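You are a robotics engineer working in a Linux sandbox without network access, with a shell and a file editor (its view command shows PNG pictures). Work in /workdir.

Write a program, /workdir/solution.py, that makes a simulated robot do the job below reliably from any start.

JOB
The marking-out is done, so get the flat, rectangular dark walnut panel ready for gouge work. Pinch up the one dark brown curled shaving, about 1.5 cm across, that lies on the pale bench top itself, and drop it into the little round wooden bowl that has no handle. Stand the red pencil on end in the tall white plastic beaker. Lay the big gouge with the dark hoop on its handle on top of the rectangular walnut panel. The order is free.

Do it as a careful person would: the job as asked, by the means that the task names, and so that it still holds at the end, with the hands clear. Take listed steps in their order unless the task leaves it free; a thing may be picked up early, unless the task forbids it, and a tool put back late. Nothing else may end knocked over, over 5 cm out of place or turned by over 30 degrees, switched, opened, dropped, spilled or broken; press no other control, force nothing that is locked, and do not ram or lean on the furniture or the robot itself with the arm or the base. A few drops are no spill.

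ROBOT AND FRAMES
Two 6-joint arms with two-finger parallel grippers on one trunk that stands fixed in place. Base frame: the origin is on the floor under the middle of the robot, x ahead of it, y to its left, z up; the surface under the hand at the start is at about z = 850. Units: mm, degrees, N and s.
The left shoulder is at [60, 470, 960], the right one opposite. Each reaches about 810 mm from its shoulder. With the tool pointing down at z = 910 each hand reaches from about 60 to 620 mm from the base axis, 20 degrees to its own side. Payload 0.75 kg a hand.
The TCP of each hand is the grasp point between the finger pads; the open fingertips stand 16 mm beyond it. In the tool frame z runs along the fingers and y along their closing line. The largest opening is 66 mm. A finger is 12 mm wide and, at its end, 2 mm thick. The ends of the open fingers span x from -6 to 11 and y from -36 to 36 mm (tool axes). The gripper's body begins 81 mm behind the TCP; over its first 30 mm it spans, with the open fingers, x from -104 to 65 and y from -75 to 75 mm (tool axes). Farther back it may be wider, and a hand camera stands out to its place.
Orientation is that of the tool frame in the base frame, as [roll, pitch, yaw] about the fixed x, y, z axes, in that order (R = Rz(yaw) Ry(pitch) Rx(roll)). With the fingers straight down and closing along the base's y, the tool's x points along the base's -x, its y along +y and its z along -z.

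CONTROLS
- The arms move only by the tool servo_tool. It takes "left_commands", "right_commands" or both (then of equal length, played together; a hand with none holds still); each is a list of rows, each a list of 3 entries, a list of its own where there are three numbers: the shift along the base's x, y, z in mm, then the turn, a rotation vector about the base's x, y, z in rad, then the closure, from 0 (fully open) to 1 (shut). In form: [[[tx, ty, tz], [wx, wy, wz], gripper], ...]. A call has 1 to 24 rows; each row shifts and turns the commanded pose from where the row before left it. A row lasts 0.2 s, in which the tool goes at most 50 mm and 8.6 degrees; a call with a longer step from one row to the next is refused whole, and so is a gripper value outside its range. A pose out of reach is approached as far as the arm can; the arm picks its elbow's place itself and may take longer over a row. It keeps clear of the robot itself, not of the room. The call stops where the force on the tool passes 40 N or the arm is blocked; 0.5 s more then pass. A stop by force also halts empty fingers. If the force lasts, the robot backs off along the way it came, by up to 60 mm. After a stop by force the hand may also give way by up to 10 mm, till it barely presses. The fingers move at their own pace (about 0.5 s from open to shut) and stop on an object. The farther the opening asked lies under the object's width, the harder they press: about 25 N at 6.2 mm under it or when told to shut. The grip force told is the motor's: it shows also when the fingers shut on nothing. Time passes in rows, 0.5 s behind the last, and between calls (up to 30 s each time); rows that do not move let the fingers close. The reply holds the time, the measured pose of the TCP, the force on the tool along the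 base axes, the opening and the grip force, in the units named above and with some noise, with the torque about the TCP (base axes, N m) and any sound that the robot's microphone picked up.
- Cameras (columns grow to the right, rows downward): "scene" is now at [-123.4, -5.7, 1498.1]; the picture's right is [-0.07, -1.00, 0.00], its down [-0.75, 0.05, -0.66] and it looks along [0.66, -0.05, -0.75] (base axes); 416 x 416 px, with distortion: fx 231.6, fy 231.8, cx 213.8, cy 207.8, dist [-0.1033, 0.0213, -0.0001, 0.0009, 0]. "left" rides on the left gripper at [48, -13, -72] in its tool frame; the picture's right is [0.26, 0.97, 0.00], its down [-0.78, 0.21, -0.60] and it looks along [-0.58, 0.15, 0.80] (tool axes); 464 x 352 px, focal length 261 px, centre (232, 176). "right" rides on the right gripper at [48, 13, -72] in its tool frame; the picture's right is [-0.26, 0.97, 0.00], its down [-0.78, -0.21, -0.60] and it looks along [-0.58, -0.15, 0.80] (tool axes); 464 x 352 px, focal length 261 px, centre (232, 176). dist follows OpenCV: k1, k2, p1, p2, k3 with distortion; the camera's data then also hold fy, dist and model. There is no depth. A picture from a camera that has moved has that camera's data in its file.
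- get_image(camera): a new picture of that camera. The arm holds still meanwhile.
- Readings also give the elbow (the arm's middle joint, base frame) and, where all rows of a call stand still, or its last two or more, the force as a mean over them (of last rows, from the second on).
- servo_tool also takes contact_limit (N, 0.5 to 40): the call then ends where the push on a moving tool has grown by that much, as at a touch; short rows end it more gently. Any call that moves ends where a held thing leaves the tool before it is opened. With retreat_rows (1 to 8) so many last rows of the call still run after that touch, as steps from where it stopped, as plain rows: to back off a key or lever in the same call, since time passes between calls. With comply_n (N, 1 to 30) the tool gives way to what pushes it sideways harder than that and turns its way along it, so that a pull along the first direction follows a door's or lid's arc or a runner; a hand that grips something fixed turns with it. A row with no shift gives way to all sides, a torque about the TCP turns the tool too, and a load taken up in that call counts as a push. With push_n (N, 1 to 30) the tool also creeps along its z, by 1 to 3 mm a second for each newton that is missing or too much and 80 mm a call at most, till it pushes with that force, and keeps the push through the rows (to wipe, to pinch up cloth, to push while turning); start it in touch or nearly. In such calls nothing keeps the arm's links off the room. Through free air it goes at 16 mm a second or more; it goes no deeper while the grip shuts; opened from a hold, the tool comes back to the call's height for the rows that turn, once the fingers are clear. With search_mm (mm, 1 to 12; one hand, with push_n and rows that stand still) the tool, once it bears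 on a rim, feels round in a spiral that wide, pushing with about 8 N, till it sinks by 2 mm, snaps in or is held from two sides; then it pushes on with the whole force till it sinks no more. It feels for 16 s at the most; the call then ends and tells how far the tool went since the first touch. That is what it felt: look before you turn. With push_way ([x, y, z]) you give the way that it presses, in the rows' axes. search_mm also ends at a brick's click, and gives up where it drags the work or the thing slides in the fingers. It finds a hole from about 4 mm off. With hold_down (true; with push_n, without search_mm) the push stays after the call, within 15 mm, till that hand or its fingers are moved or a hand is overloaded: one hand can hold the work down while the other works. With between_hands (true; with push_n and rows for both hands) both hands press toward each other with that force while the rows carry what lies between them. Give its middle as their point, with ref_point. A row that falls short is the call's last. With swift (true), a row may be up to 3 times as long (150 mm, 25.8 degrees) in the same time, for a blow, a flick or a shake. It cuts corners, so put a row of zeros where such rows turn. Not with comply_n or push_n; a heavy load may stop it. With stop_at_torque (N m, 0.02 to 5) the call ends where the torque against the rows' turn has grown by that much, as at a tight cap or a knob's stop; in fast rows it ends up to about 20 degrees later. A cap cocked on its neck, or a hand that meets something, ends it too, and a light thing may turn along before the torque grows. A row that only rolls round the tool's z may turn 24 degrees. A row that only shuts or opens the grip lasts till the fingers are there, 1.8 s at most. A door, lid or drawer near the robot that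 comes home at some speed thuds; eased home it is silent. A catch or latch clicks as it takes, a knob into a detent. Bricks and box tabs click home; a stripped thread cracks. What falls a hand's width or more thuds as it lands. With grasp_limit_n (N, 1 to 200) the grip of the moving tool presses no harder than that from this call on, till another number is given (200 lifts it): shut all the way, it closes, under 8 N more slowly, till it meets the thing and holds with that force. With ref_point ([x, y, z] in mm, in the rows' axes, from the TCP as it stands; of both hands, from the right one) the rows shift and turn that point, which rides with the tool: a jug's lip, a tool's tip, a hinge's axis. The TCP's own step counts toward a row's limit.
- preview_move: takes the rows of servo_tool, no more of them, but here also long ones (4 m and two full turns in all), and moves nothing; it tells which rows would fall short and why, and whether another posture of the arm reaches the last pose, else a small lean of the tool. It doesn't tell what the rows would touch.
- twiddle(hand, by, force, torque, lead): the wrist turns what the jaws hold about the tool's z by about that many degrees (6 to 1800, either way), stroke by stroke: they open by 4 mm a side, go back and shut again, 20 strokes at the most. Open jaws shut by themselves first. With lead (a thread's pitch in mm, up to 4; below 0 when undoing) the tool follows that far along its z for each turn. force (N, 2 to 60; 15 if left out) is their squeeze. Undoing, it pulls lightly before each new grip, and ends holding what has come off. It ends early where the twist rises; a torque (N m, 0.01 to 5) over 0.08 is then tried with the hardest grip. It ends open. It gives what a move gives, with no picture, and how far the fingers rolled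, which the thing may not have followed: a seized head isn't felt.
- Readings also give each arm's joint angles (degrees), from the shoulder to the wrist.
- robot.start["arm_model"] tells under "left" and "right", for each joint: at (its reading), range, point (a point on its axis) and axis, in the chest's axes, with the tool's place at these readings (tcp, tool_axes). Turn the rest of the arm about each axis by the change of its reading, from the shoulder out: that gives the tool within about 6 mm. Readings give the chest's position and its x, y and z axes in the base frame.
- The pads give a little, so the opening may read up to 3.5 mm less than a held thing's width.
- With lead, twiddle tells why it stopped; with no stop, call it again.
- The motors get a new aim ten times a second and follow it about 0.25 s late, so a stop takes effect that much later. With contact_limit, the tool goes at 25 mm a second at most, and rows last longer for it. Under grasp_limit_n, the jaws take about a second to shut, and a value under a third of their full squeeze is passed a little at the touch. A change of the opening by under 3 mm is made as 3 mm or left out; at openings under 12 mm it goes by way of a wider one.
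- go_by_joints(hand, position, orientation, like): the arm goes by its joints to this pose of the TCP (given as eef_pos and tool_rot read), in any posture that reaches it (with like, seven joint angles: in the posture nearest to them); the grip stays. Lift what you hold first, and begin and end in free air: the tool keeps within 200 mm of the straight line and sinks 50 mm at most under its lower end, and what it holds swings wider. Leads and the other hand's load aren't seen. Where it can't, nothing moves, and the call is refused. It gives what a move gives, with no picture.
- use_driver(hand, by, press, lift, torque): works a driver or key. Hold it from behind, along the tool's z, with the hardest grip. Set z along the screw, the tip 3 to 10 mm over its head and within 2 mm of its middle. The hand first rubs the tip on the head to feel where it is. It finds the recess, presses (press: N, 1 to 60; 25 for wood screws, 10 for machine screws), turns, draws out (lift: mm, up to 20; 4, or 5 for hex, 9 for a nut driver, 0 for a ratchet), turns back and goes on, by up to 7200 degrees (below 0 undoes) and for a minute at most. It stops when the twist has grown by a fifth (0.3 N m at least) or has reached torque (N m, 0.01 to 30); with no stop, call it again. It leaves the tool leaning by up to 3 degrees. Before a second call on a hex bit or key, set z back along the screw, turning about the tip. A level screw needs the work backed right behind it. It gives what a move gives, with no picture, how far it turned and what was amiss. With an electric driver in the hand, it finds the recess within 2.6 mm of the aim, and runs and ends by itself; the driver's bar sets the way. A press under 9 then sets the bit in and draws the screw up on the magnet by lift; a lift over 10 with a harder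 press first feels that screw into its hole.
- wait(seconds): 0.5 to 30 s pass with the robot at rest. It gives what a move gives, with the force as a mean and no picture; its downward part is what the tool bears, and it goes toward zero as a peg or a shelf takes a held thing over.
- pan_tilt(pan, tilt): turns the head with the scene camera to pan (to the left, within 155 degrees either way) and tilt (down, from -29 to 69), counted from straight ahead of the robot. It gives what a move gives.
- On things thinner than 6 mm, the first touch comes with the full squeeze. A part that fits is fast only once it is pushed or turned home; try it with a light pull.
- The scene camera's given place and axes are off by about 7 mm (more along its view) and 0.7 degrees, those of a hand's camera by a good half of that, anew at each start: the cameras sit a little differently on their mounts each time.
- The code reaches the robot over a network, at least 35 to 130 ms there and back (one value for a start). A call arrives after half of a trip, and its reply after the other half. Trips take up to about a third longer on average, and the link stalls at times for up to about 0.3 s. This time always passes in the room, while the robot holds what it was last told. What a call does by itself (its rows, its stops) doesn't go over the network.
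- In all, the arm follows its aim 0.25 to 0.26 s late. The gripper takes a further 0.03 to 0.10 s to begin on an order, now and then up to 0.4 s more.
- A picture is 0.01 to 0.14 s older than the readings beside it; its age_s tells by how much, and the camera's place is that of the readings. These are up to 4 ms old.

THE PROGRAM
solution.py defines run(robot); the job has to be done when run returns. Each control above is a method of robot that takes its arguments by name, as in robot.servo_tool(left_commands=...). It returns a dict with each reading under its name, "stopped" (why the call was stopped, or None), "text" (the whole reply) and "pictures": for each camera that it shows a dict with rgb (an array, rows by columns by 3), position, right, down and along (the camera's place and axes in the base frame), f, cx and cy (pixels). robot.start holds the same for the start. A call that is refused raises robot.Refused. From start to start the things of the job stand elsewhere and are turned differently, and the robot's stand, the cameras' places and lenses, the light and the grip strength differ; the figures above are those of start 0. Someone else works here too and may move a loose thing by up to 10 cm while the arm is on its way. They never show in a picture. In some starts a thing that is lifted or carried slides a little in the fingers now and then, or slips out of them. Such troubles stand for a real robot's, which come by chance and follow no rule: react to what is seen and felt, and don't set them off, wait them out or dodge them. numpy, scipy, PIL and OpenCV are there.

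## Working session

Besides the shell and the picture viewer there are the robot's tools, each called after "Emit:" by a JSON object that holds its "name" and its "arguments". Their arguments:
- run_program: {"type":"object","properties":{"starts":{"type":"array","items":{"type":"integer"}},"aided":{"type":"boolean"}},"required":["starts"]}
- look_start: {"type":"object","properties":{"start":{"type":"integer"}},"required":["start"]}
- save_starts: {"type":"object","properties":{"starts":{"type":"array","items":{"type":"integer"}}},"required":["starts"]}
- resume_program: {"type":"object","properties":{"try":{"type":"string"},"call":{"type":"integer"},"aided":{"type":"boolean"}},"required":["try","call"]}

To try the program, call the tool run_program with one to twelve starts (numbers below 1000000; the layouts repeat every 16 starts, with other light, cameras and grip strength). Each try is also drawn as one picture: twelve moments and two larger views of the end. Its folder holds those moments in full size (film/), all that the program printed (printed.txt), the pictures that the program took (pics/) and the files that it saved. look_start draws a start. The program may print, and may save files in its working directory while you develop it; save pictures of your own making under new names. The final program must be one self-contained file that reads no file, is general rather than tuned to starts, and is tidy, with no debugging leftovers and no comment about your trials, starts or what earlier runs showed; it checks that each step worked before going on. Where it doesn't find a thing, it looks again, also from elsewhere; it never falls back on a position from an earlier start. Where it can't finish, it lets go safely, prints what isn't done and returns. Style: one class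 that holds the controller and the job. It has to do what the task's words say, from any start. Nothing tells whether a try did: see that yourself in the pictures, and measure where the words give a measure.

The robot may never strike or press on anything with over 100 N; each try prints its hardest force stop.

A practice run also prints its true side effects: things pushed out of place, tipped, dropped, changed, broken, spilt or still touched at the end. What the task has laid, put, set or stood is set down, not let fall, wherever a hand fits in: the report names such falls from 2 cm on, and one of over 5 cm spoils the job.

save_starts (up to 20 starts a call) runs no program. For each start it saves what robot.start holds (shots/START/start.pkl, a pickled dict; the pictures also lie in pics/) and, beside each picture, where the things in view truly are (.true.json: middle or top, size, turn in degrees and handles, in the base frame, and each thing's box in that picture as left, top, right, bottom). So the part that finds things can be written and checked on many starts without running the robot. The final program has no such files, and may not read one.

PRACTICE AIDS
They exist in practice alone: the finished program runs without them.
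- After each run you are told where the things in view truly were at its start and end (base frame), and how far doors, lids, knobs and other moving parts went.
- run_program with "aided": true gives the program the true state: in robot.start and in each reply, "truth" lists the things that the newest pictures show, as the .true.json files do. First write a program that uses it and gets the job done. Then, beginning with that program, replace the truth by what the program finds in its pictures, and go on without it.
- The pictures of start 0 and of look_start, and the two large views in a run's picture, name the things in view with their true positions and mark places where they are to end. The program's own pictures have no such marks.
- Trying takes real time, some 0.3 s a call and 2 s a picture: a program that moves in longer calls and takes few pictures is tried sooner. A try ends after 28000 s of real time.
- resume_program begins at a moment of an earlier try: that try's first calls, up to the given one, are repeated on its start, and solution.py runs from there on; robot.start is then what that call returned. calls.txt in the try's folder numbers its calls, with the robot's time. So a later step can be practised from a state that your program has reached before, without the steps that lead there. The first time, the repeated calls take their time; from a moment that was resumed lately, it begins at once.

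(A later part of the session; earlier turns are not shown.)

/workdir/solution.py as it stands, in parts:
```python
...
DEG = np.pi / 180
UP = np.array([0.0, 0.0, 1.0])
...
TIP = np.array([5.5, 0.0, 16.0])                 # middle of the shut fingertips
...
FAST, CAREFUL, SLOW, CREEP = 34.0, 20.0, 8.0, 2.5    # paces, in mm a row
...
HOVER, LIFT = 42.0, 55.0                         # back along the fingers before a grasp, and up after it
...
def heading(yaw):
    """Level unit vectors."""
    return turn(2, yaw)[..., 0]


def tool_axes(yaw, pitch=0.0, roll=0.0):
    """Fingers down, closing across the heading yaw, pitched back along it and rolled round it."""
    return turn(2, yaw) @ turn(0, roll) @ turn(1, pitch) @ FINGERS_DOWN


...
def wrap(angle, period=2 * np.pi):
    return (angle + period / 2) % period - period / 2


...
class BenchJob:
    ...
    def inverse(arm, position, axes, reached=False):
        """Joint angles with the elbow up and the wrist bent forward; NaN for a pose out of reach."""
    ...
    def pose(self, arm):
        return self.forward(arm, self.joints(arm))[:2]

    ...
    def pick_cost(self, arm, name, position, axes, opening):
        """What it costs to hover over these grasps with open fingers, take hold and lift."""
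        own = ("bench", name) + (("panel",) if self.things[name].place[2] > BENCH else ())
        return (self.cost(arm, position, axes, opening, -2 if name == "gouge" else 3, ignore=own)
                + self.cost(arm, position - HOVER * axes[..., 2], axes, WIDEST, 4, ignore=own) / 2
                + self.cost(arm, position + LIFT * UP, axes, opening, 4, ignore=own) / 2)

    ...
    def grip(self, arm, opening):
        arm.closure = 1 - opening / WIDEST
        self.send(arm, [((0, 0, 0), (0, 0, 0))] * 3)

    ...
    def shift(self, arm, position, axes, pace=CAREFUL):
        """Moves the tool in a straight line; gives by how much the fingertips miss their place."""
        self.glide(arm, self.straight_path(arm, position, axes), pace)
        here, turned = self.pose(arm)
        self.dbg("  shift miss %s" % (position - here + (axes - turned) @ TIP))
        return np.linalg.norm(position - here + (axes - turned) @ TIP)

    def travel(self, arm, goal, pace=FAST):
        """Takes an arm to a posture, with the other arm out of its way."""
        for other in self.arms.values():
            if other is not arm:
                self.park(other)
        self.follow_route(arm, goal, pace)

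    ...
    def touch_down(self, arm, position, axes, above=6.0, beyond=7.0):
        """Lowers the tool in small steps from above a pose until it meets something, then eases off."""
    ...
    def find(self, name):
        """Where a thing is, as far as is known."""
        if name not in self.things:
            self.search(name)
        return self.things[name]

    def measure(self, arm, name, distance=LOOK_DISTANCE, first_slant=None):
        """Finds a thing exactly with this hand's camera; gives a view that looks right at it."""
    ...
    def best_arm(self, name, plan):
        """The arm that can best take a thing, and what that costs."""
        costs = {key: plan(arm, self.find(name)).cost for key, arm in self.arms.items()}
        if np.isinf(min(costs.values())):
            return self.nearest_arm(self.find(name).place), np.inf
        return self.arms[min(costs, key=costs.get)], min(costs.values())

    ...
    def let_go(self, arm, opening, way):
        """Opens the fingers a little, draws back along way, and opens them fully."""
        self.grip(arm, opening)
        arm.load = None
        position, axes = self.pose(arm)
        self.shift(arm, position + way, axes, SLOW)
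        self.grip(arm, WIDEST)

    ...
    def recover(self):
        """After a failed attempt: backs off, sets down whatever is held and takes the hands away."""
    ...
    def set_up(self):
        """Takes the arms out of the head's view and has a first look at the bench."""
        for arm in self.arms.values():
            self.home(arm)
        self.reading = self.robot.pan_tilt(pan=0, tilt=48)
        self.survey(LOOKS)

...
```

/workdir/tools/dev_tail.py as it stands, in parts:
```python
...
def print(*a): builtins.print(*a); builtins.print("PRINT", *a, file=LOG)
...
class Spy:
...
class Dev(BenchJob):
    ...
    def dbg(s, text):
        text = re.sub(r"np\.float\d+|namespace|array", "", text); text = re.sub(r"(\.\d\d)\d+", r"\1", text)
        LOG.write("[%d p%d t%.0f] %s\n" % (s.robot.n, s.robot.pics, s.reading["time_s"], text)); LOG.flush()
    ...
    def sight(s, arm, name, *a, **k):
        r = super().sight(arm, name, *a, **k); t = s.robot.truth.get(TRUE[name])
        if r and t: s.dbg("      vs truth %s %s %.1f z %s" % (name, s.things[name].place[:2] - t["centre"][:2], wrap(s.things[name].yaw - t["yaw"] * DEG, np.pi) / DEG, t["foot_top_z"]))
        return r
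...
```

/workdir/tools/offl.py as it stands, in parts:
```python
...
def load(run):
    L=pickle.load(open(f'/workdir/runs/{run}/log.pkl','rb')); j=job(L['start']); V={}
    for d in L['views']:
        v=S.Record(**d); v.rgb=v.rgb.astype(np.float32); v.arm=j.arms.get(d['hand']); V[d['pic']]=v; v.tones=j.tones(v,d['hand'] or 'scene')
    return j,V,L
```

View /workdir/runs/027_start208/film.png

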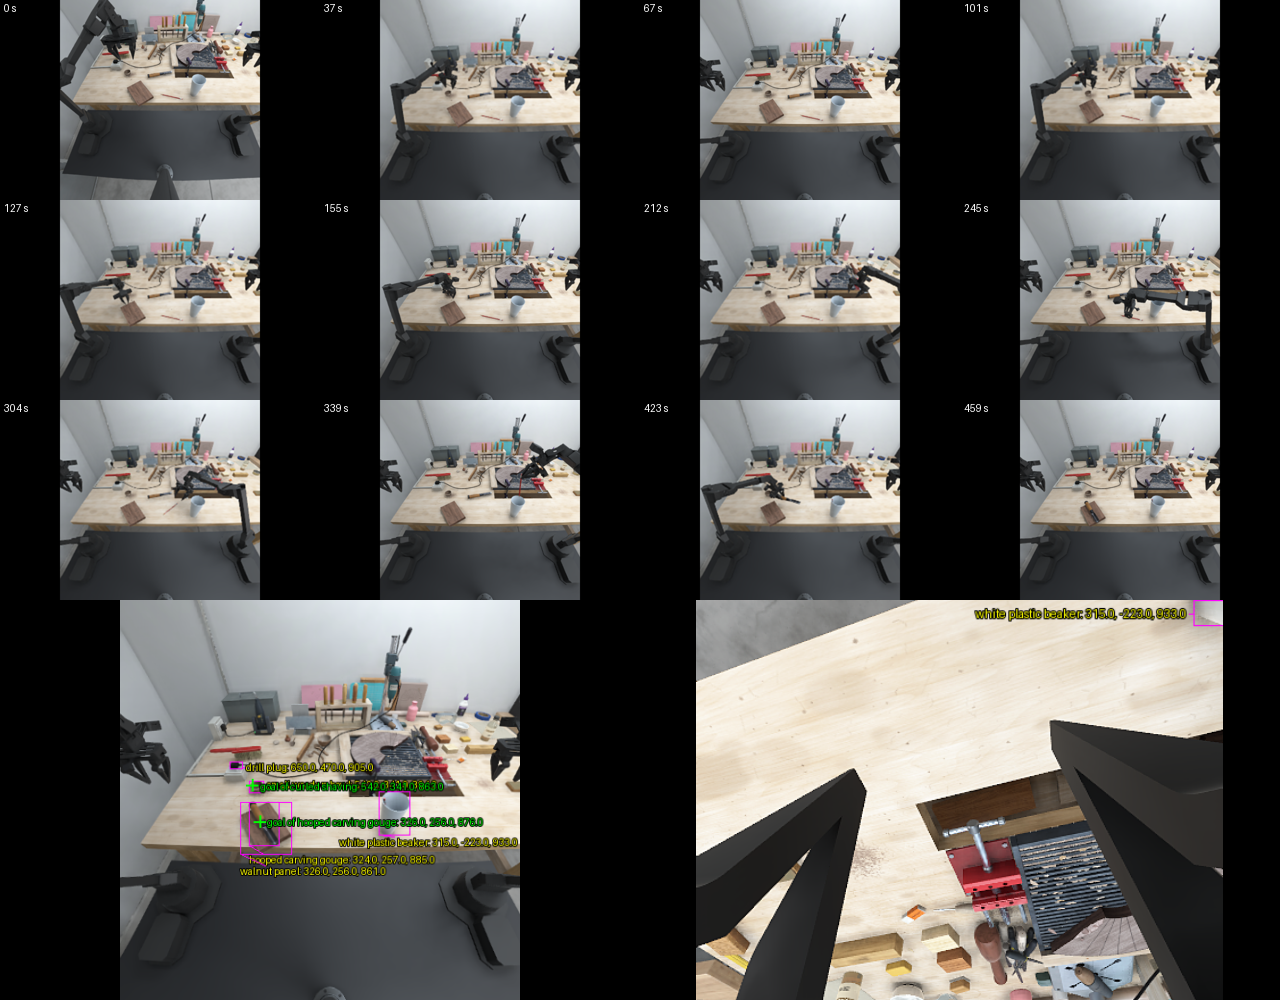

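```bash
cd /workdir && cat tools/mkexp.sh tools/exp_pinch.py; python - <<'EOF'
import pickle,numpy as np,json,glob
for f in glob.glob('shots/9/pics/*.true.json'):
    for t in json.load(open(f)) if isinstance(json.load(open(f)),list) else json.load(open(f)).get('things',[]):
        print(t)
    break
EOF
```

```text
#!/bin/bash
cd /workdir; cat src/[0-8]*.py tools/dev_tail.py > solution.py; sed "s/@V@/$1/; s/@N@/$2/" tools/exp_pinch.py >> solution.py; python -m py_compile solution.py

VARIANTS = @V@
def run(robot):
    s = Dev(Spy(robot)); s.keep = lambda v: v
    rng = np.random.default_rng(int(abs(robot.start["left_eef_pos"][0] * 10)))
    global EASE
    try:
        s.set_up(); s.find("bowl")
        arm, _ = s.best_arm("shaving", s.plan_shaving_grasp)
        s.measure(arm, "shaving")
        for k in range(@N@):
            name = list(VARIANTS)[(k + int(abs(robot.start["left_eef_pos"][0] * 10))) % len(VARIANTS)]
            steps, EASE = VARIANTS[name]
            try:
                for _ in range(3):
                    planned = s.things["shaving"]; g = s.plan_shaving_grasp(arm, planned)
                    s.travel(arm, s.inverse(arm, g.position - HOVER * g.axes[:, 2], g.axes))
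                    if s.sight(arm, "shaving", 40) and s.apart("shaving", s.things["shaving"], planned) < 14 and abs(wrap(s.things["shaving"].yaw - planned.yaw, np.pi)) < 0.3: break
                    if s.things["shaving"] is planned and not (s.look_at(arm, planned.place) and s.sight(arm, "shaving")): s.dbg("RES LOST"); return
                thing = s.things["shaving"]
                skew = rng.normal() * 5 * DEG; along, across = rng.normal(size=2) * [1.2, 1.0]
                spin = turn(2, wrap(thing.yaw - planned.yaw, np.pi) + skew)
                position, axes = thing.place + spin @ (g.position - planned.place), spin @ g.axes
                position = position + along * axes[:, 0] * [1, 1, 0] + across * axes[:, 1] * [1, 1, 0]
                s.grip(arm, OPENINGS["shaving"])
                s.touch_down(arm, position, axes)
                p0 = s.pose(arm)[0]; f0 = s.reading[arm.name + "_wrist_force"][2]
                for op, lim in steps:
                    if isinstance(op, tuple):
                        arm.closure = 1 - op[-1] / WIDEST
                        s.reading = s.robot.servo_tool(**{arm.name + "_commands": [[[0, 0, 0], [0, 0, 0], 1 - o / WIDEST] for o in op]}, grasp_limit_n=lim)
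                        arm.opening = s.reading[arm.name + "_width"]
                    else: s.grip(arm, op, lim)
                p1 = s.pose(arm)[0]; w, f = arm.opening, s.reading[arm.name + "_finger_force"]
                text = "RES %s" % s.robot.truth["curled shaving"]["foot_top_z"] + " %s skew %.0f along %.1f across %.1f z0 %.1f F0 %.1f move %s w %.1f f %.1f" % (name, skew / DEG, along, across, (p0 - position)[2], f0, (p1 - p0) @ axes, w, f)
                try:
                    s.shift(arm, position + 25 * UP, axes, SLOW)
                    text += " lifted %.1f f %.1f" % (arm.opening, s.reading[arm.name + "_finger_force"])
                    s.shift(arm, p1 + 4 * UP, axes, SLOW); s.shift(arm, p1 + 1 * UP, axes, CREEP)
                except RuntimeError as e:
                    text += " SLIP " + str(e)[:60]
                s.dbg(text)
                s.let_go(arm, 24, -HOVER * axes[:, 2])
            except RuntimeError as e:
                s.dbg("RES error %s" % e); return
    except Exception: print(traceback.format_exc()[-200:])
{'name': 'small wooden bowl', 'centre': [512.0, 346.0, 864.0], 'size': [64.0, 62.0, 29.0], 'yaw': 52.0, 'tilt': 0, 'foot_top_z': [850.0, 879.0], 'box': [90, 192, 110, 208]}
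{'name': 'pencil', 'centre': [278.0, -82.0, 854.0], 'size': [172.0, 8.0, 8.0], 'yaw': -113.0, 'tilt': 0, 'foot_top_z': [850.0, 858.0], 'box': [201, 242, 256, 259]}
{'name': 'white plastic beaker', 'centre': [434.0, -345.0, 933.0], 'size': [92.0, 90.0, 165.0], 'yaw': -113.0, 'tilt': 0, 'foot_top_z': [850.0, 1015.0], 'box': [286, 163, 323, 213]}
{'name': 'hooped carving gouge', 'centre': [532.0, -95.0, 863.0], 'size': [230.0, 31.0, 31.0], 'yaw': -89.0, 'tilt': 1, 'foot_top_z': [845.0, 882.0], 'box': [191, 185, 253, 196]}
{'name': 'walnut panel', 'centre': [420.0, 2.0, 861.0], 'size': [200.0, 130.0, 22.0], 'yaw': 91.0, 'tilt': 0, 'foot_top_z': [850.0, 872.0], 'box': [167, 197, 230, 235]}
{'name': 'one-hand bar clamp', 'centre': [631.0, -315.0, 789.0], 'size': [103.0, 30.0, 318.0], 'yaw': 10.0, 'tilt': 0, 'foot_top_z': [630.0, 948.0], 'box': [267, 150, 286, 198]}
```

```bash
cd /workdir && cat > tools/exp_rake.py <<'EOF'

VARIANTS = [("roll", 0), ("roll", 2.5), ("roll", 5), ("pitch", 0), ("pitch", -3), ("long", 0), ("long", -3)]
def run(robot):
    s = Dev(Spy(robot)); s.keep = lambda v: v
    try:
        s.set_up(); s.find("bowl")
        arm, _ = s.best_arm("shaving", s.plan_shaving_grasp)
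        s.measure(arm, "shaving"); home = s.things["shaving"].place.copy()
        for k in range(14):
            kind, off = VARIANTS[k % len(VARIANTS)]
            try:
                planned = s.things["shaving"]
                best = None
                for side in (1, -1):
                    ang = planned.yaw + side * np.pi / 2; way = heading(ang)
                    opts = {"roll": [tool_axes(ang + np.pi / 2, 0, -25 * DEG), tool_axes(ang - np.pi / 2, 0, 25 * DEG)], "pitch": [tool_axes(ang, 12 * DEG)], "long": [tool_axes(ang, 0), tool_axes(ang + np.pi, 0)]}[kind]
                    for axes in opts:
                        sag = abs(axes[2, 1]) * 2 + abs(axes[2, 0]) * 5
                        pos = planned.place - off * way + sag * UP - axes @ TIP
                        c = s.pick_cost(arm, "shaving", pos[None], axes[None], 24)[0] + np.linalg.norm(planned.place + 25 * way - home) / 5
                        if best is None or c < best[0]: best = c, pos, axes, way
                c, pos, axes, way = best
                if np.isinf(c): s.dbg("RES skip"); continue
                s.travel(arm, s.inverse(arm, pos - HOVER * axes[:, 2], axes))
                if not s.sight(arm, "shaving", 40): s.dbg("RES LOST at hover"); s.measure(arm, "shaving"); continue
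                thing = s.things["shaving"]; pos = pos + thing.place - planned.place
                s.grip(arm, 24 if kind == "long" else 0)
                s.touch_down(arm, pos, axes)
                p0 = s.pose(arm)[0]; text = "RES %s %.1f lean %.2f z0 %.1f F0 %.1f" % (kind, off, -axes[:, 2] @ way, (p0 - pos)[2], s.reading[arm.name + "_wrist_force"][2])
                if kind == "long":
                    s.grip(arm, 2.6); text += " w %.1f f %.1f" % (arm.opening, s.reading[arm.name + "_finger_force"])
                    s.shift(arm, p0 + 25 * way + 3 * UP, axes, CREEP)
                else:
                    s.shift(arm, p0 + 25 * way - 0.5 * UP, axes, CREEP)
                text += " end %s F %s" % (np.array([(s.pose(arm)[0] - p0) @ way, (s.pose(arm)[0] - pos)[2]]), s.reading[arm.name + "_wrist_force"])
                s.let_go(arm, 24 if kind == "long" else 0, 50 * UP - (0 if kind == "long" else 8) * way)
                if not s.sight(arm, "shaving", 100): s.measure(arm, "shaving")
                d = s.things["shaving"].place - thing.place
                s.dbg(text + " MOVED %.1f side %.1f turn %.0f" % (d @ way, np.cross(way, d)[2], wrap(s.things["shaving"].yaw - thing.yaw, np.pi) / DEG))
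            except RuntimeError as e:
                s.dbg("RES error %s" % e); s.recover(); s.measure(arm, "shaving")
    except Exception: print(traceback.format_exc()[-300:])
EOF
cat src/[0-8]*.py tools/dev_tail.py tools/exp_rake.py > solution.py; python -m py_compile solution.py
```

```text
(no output)
```

Emit:
{"name": "run_program", "arguments": {"starts": [9,33]}}

```text
start 9: the program ran to its end; ended at 449 s after 281 calls; force stops 1, the hardest at 40 N; side effects: none; picture: runs/028_start9/film.png
truly, at the start (base frame, mm): small wooden bowl middle [512.0, 346.0, 864.0], turned 52.0 degrees; pencil middle [278.0, -82.0, 854.0], turned -113.0 degrees; white plastic beaker middle [434.0, -345.0, 933.0], turned -113.0 degrees; hooped carving gouge middle [532.0, -95.0, 863.0], turned -89.0 degrees; walnut panel middle [420.0, 2.0, 861.0], turned 91.0 degrees; one-hand bar clamp middle [631.0, -315.0, 789.0], turned 10.0 degrees
truly, at the end (base frame, mm): curled shaving middle [303.0, 204.0, 851.0], turned -98.0 degrees; small wooden bowl middle [512.0, 346.0, 864.0], turned 52.0 degrees; pencil middle [278.0, -82.0, 854.0], turned -113.0 degrees; white plastic beaker middle [434.0, -345.0, 933.0], turned -113.0 degrees; hooped carving gouge middle [532.0, -95.0, 863.0], turned -89.0 degrees; walnut panel middle [420.0, 2.0, 861.0], turned 91.0 degrees

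start 33: the program ran to its end; ended at 655 s after 362 calls; force stops 0; side effects: walnut curl is still touched; picture: runs/028_start33/film.png
truly, at the start (base frame, mm): curled shaving middle [349.0, 277.0, 853.0], turned -27.0 degrees; small wooden bowl middle [537.0, 245.0, 864.0], turned 83.0 degrees; pencil middle [274.0, -10.0, 854.0], turned 67.0 degrees; white plastic beaker middle [413.0, -287.0, 933.0], turned 175.0 degrees; hooped carving gouge middle [545.0, -45.0, 863.0], turned 88.0 degrees; walnut panel middle [421.0, -11.0, 861.0], turned -100.0 degrees; drill plug middle [650.0, 370.0, 905.0], turned 0.0 degrees
truly, at the end (base frame, mm): small wooden bowl middle [537.0, 245.0, 864.0], turned 83.0 degrees; pencil middle [274.0, -10.0, 854.0], turned 67.0 degrees; white plastic beaker middle [413.0, -287.0, 933.0], turned 175.0 degrees; hooped carving gouge middle [545.0, -45.0, 863.0], turned 88.0 degrees; walnut panel middle [421.0, -11.0, 861.0], turned -100.0 degrees; one-hand bar clamp middle [631.0, -315.0, 789.0], turned 10.0 degrees; clamp release lever middle [564.0, -327.0, 779.0], turned to -0.0 degrees (shut 0.0, open 18.0); sliding clamp jaw middle [596.0, -321.0, 770.0], slid to -0.5 (shut -88.0, open 85.0); clamp trigger middle [544.0, -331.0, 719.0], turned to -0.0 degrees (shut 0.0, open 18.0); vice handle middle [664.0, -654.0, 868.0], turned to 3734.0 degrees (shut 0.0, open 6300.0); vice jaw middle [690.0, -653.0, 875.0], slid to 41.5 (shut 0.0, open 70.0); fan-shaped walnut board middle [795.0, -396.0, 889.0], turned -90.0 degrees
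truly, parts that move: clamp release lever turns from 0 (shut) to 18 (open) degrees: -0 at the start, -0 to -0 on the way, -0 at the end; sliding clamp jaw slides from -88 (shut) to 85 (open) mm: -0.5 at the start, -0.5 to -0.5 on the way, -0.5 at the end; vice handle turns from 0 (shut) to 6300 (open) degrees: 3734 at the start, 3734 to 3734 on the way, 3734 at the end; vice jaw slides from 0 (shut) to 70 (open) mm: 41.5 at the start, 41.5 to 41.5 on the way, 41.5 at the end; clamp trigger turns from 0 (shut) to 18 (open) degrees: -0 at the start, -0 to -0 on the way, -0 at the end
                                         ~~~~~~~~~^^^^^^^^^^^^^^^^
  File "solution.py", line 1122, in measure
    self.search(name)
    ~~~~~~~~~~~^^^^^^
  File "solution.py", line 1103, in search
    raise LookupError("the %s is not to be found" % name)
LookupError: the shaving is not to be found
```

```bash
cd /workdir && grep -h RES runs/028_*/log.txt | cut -c1-170
```

```text
[38 p12 t66] RES roll 0.0 lean -0.42 z0 2.9 F0 4.8 end [23.6  2.7] F [9.1, -2.5, -5.2] MOVED 5.2 side -0.9 turn 11
[57 p14 t101] RES roll 2.5 lean -0.42 z0 -1.2 F0 4.4 end [21.6 -1.5] F [7.6, -13.8, 0.4] MOVED 32.9 side 0.1 turn -26
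[77 p16 t136] RES roll 5.0 lean -0.42 z0 -1.5 F0 7.3 end [21.6 -1.3] F [15.8, -1.1, -0.2] MOVED 23.2 side -0.0 turn 3
[94 p18 t165] RES pitch 0.0 lean 0.21 z0 3.5 F0 2.4 end [26.   1.2] F [3.9, -1.5, 3.0] MOVED 4.3 side 0.0 turn 6
[111 p20 t199] RES pitch -3.0 lean 0.21 z0 1.6 F0 2.9 end [24.6  1.3] F [-12.8, 3.8, -0.4] MOVED 3.3 side -0.1 turn -5
[130 p22 t235] RES long 0.0 lean 0.00 z0 -1.0 F0 5.8 w 18.0 f 28.9 end [25.2  2.2] F [11.5, -7.1, -3.9] MOVED 24.3 side -2.2 turn 3
[151 p25 t274] RES long -3.0 lean 0.00 z0 -0.9 F0 2.7 w 1.8 f 0.1 end [22.1  1.1] F [-12.3, 5.8, -0.9] MOVED -9.9 side 8.5 turn 71
[169 p27 t302] RES roll 0.0 lean -0.42 z0 -1.5 F0 2.7 end [24.8 -1.6] F [-10.3, 7.7, 2.0] MOVED 28.6 side 2.6 turn -4
[187 p29 t336] RES roll 2.5 lean -0.42 z0 6.2 F0 -4.9 end [25.   3.8] F [12.1, -12.6, -3.5] MOVED 0.6 side -0.2 turn 1
[207 p31 t366] RES roll 5.0 lean -0.42 z0 -2.0 F0 7.1 end [24.  -1.4] F [11.7, -12.4, -3.1] MOVED 23.9 side 0.6 turn -10
[223 p33 t394] RES pitch 0.0 lean 0.21 z0 1.9 F0 4.2 end [24.3  0.6] F [-10.6, 11.5, -0.4] MOVED 0.2 side -0.0 turn 2
[239 p35 t418] RES pitch -3.0 lean 0.21 z0 1.0 F0 5.8 end [23.4 -0.5] F [-12.1, 14.2, 2.4] MOVED -5.6 side -0.4 turn -0
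[259 p38 t448] RES long 0.0 lean 0.00 z0 -0.4 F0 1.9 w 3.2 f 0.0 end [25.8  3.1] F [-9.8, 9.6, -1.3] MOVED -15.0 side 0.9 turn 35
[37 p11 t65] RES roll 0.0 lean -0.42 z0 1.2 F0 5.1 end [23.5  1.5] F [12.9, -9.5, -2.9] MOVED -2.7 side -0.3 turn 3
[54 p13 t89] RES roll 2.5 lean -0.42 z0 0.3 F0 4.6 end [24.6  1.2] F [13.0, -9.4, -4.3] MOVED 25.3 side -6.5 turn -52
[80 p19 t130] RES roll 5.0 lean -0.42 z0 -0.3 F0 2.2 end [22.1 -0.3] F [-9.1, 9.2, 5.3] MOVED 97.5 side -2.1 turn 84
[96 p21 t154] RES pitch 0.0 lean 0.21 z0 3.0 F0 5.4 end [26.3  4.2] F [-11.6, 8.6, -0.3] MOVED 0.8 side -0.1 turn 0
[112 p23 t177] RES pitch -3.0 lean 0.21 z0 2.2 F0 3.2 end [24.3  1.3] F [-12.4, 8.9, -0.3] MOVED 0.1 side 0.1 turn 2
[130 p25 t202] RES long 0.0 lean 0.00 z0 -0.5 F0 4.8 w 17.9 f 32.0 end [24.5  2.7] F [-11.5, 8.3, -0.6] MOVED 25.4 side 0.9 turn 4
[144 p26 t226] RES error stopped in row 1 (left hand): the force on the tool passed its limit at 40 N (the readings are from after the stop); the commanded pose is now th
[171 p30 t276] RES roll 0.0 lean -0.42 z0 1.8 F0 -3.5 end [22.2  0.6] F [-6.8, 6.1, 3.7] MOVED 14.2 side 5.1 turn -7
[189 p32 t303] RES roll 2.5 lean -0.42 z0 -0.9 F0 5.0 end [23.9 -0.2] F [15.7, -8.2, -3.7] MOVED 25.2 side -0.3 turn -4
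[207 p34 t331] RES roll 5.0 lean -0.42 z0 -0.9 F0 4.4 end [21.7 -0.9] F [-12.3, 6.9, 5.8] MOVED 35.2 side 0.7 turn 6
[223 p36 t358] RES pitch 0.0 lean 0.21 z0 2.6 F0 3.3 end [25.  1.] F [10.7, -9.0, -3.9] MOVED -0.4 side 1.3 turn 1
[240 p38 t382] RES pitch -3.0 lean 0.21 z0 -0.1 F0 4.2 end [24.1  0.3] F [10.1, -9.4, -2.5] MOVED -2.6 side -1.4 turn 7
[258 p40 t407] RES long 0.0 lean 0.00 z0 -0.5 F0 3.6 w 1.9 f 0.5 end [23.6  4.1] F [11.7, -8.5, -4.0] MOVED 3.9 side -1.9 turn 9
[281 p44 t449] RES long -3.0 lean 0.00 z0 -0.0 F0 5.8 w 2.7 f 0.8 end [23.7  1.2] F [-12.8, 7.6, -0.6] MOVED -97.9 side 25.3 turn -36
```

```bash
cd /workdir && python - <<'EOF'
s=open('tools/exp_rake.py').read()
s=s.replace('VARIANTS = [("roll", 0), ("roll", 2.5), ("roll", 5), ("pitch", 0), ("pitch", -3), ("long", 0), ("long", -3)]','VARIANTS = [("roll", 3), ("roll", 5), ("roll15", 3), ("roll15", 5)]')
s=s.replace('{"roll": [tool_axes(ang + np.pi / 2, 0, -25 * DEG), tool_axes(ang - np.pi / 2, 0, 25 * DEG)],','{"roll": [tool_axes(ang + np.pi / 2, 0, 25 * DEG), tool_axes(ang - np.pi / 2, 0, -25 * DEG)], "roll15": [tool_axes(ang + np.pi / 2, 0, 15 * DEG), tool_axes(ang - np.pi / 2, 0, -15 * DEG)],')
s=s.replace('range(14)','range(12)')
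open('tools/exp_rake.py','w').write(s)
EOF
cat src/[0-8]*.py tools/dev_tail.py tools/exp_rake.py > solution.py; python -m py_compile solution.py
```

```text
(no output)
```

Emit:
{"name": "run_program", "arguments": {"starts": [9,33]}}

```text
start 9: the program ran to its end; ended at 387 s after 229 calls; force stops 0; side effects: none; picture: runs/029_start9/film.png
truly, at the start (base frame, mm): small wooden bowl middle [512.0, 346.0, 864.0], turned 52.0 degrees; pencil middle [278.0, -82.0, 854.0], turned -113.0 degrees; white plastic beaker middle [434.0, -345.0, 933.0], turned -113.0 degrees; hooped carving gouge middle [532.0, -95.0, 863.0], turned -89.0 degrees; walnut panel middle [420.0, 2.0, 861.0], turned 91.0 degrees; one-hand bar clamp middle [631.0, -315.0, 789.0], turned 10.0 degrees
truly, at the end (base frame, mm): curled shaving middle [368.0, 294.0, 853.0], turned 69.0 degrees; pencil middle [278.0, -82.0, 854.0], turned -113.0 degrees; white plastic beaker middle [434.0, -345.0, 933.0], turned -113.0 degrees; hooped carving gouge middle [532.0, -95.0, 863.0], turned -89.0 degrees; walnut panel middle [420.0, 2.0, 861.0], turned 91.0 degrees; drill plug middle [650.0, 370.0, 905.0], turned 0.0 degrees; hand brush middle [800.0, 420.0, 889.0], turned -82.0 degrees

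start 33: the program ran to its end; ended at 378 s after 238 calls; force stops 0; side effects: none; picture: runs/029_start33/film.png
truly, at the start (base frame, mm): curled shaving middle [349.0, 277.0, 853.0], turned -27.0 degrees; small wooden bowl middle [537.0, 245.0, 864.0], turned 83.0 degrees; pencil middle [274.0, -10.0, 854.0], turned 67.0 degrees; white plastic beaker middle [413.0, -287.0, 933.0], turned 175.0 degrees; hooped carving gouge middle [545.0, -45.0, 863.0], turned 88.0 degrees; walnut panel middle [421.0, -11.0, 861.0], turned -100.0 degrees; drill plug middle [650.0, 370.0, 905.0], turned 0.0 degrees
truly, at the end (base frame, mm): curled shaving middle [345.0, 277.0, 852.0], turned -17.0 degrees; small wooden bowl middle [537.0, 245.0, 864.0], turned 83.0 degrees; pencil middle [274.0, -10.0, 854.0], turned 67.0 degrees; white plastic beaker middle [413.0, -287.0, 933.0], turned 175.0 degrees; hooped carving gouge middle [545.0, -45.0, 863.0], turned 88.0 degrees; walnut panel middle [421.0, -11.0, 861.0], turned -100.0 degrees; drill plug middle [650.0, 370.0, 905.0], turned 0.0 degrees
```

```bash
cd /workdir && grep -h RES runs/029_*/log.txt | cut -c1-150
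```

```text
[39 p12 t69] RES roll 3.0 lean 0.42 z0 -0.1 F0 4.4 end [28.6  1.4] F [-9.6, 13.1, -0.4] MOVED 28.1 side 1.7 turn -2
[58 p14 t99] RES roll 5.0 lean 0.42 z0 -1.5 F0 5.4 end [22.1 -1.3] F [-14.6, 1.0, 4.4] MOVED 24.4 side 1.5 turn 4
[75 p16 t124] RES roll15 3.0 lean 0.26 z0 -1.1 F0 2.4 end [17.8 -1.2] F [-4.2, -8.8, 7.7] MOVED 23.7 side 1.1 turn 2
[93 p18 t152] RES roll15 5.0 lean 0.26 z0 -1.2 F0 1.5 end [25.5  0. ] F [-11.6, 10.0, 0.4] MOVED 25.6 side 0.6 turn -1
[109 p20 t179] RES roll 3.0 lean 0.42 z0 0.8 F0 1.5 end [25.9  1.3] F [-11.5, 1.3, 0.7] MOVED 25.6 side -0.1 turn 2
[128 p22 t209] RES roll 5.0 lean 0.42 z0 -1.4 F0 6.9 end [25.   0.6] F [-10.2, 12.4, 1.0] MOVED 24.0 side 2.3 turn -1
[147 p24 t239] RES roll15 3.0 lean 0.26 z0 -1.1 F0 2.0 end [16.9 -1.3] F [0.8, -10.9, 6.2] MOVED 31.3 side 2.6 turn 1
[165 p26 t266] RES roll15 5.0 lean 0.26 z0 -1.3 F0 2.1 end [26.8 -1.4] F [-11.2, 11.4, 1.5] MOVED 28.6 side -1.3 turn -0
[183 p28 t294] RES roll 3.0 lean 0.42 z0 -1.2 F0 3.3 end [25.8 -1.1] F [-8.2, 11.8, 0.9] MOVED 29.1 side -2.0 turn 20
[202 p30 t324] RES roll 5.0 lean 0.42 z0 -1.6 F0 4.1 end [25.5 -0.5] F [10.1, -5.2, -4.8] MOVED 25.6 side 0.9 turn 4
[220 p32 t350] RES roll15 3.0 lean 0.26 z0 -1.2 F0 3.1 end [25.  -1.4] F [14.5, -6.7, -1.8] MOVED 28.4 side -4.0 turn -6
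[238 p34 t378] RES roll15 5.0 lean 0.26 z0 -1.4 F0 5.9 end [25.  -1.4] F [-10.7, 10.9, -0.2] MOVED 25.4 side -1.6 turn 11
[36 p11 t66] RES roll 3.0 lean 0.42 z0 1.0 F0 5.4 end [25.5  1. ] F [-12.3, 10.3, 0.1] MOVED 25.6 side 2.0 turn -0
[54 p13 t93] RES roll 5.0 lean 0.42 z0 -1.0 F0 4.4 end [23.9 -0.6] F [12.2, -6.5, -2.5] MOVED 28.5 side 2.0 turn 2
[71 p15 t120] RES roll15 3.0 lean 0.26 z0 -0.4 F0 2.8 end [25.4  0.2] F [-12.4, 7.7, -0.4] MOVED 25.6 side 0.9 turn 1
[88 p17 t147] RES roll15 5.0 lean 0.26 z0 -0.6 F0 1.8 end [22.4  1.3] F [10.9, -7.1, -2.4] MOVED 23.0 side 0.1 turn 2
[104 p19 t172] RES roll 3.0 lean 0.42 z0 1.0 F0 5.1 end [25.8  2.5] F [-12.6, 8.3, -0.4] MOVED 25.1 side 1.6 turn 2
[122 p21 t200] RES roll 5.0 lean 0.42 z0 -1.0 F0 1.3 end [24.3 -0.6] F [10.3, -6.8, -6.0] MOVED 28.3 side 1.6 turn 6
[139 p23 t227] RES roll15 3.0 lean 0.26 z0 0.1 F0 1.8 end [23.5 -0.1] F [-13.6, 7.0, 0.9] MOVED 24.1 side -0.4 turn 1
[156 p25 t253] RES roll15 5.0 lean 0.26 z0 -0.3 F0 3.4 end [23.4 -0.1] F [11.3, -5.4, -5.7] MOVED 27.5 side 0.7 turn 3
[172 p27 t278] RES roll 3.0 lean 0.42 z0 1.3 F0 4.1 end [25.4  2.4] F [-13.3, 7.4, -0.4] MOVED 24.8 side 0.3 turn 0
[192 p30 t317] RES roll 5.0 lean 0.42 z0 -0.0 F0 -1.4 end [24.   1.3] F [7.9, -4.4, -7.0] MOVED 27.3 side 1.3 turn -1
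[211 p32 t354] RES roll15 3.0 lean 0.26 z0 0.3 F0 4.5 end [24.  -0.1] F [-12.7, 6.8, 4.0] MOVED 24.6 side 0.3 turn 1
[229 p34 t387] RES roll15 5.0 lean 0.26 z0 0.0 F0 4.0 end [23.9  0.5] F [11.2, -6.2, -1.9] MOVED 24.2 side 0.6 turn 3
```

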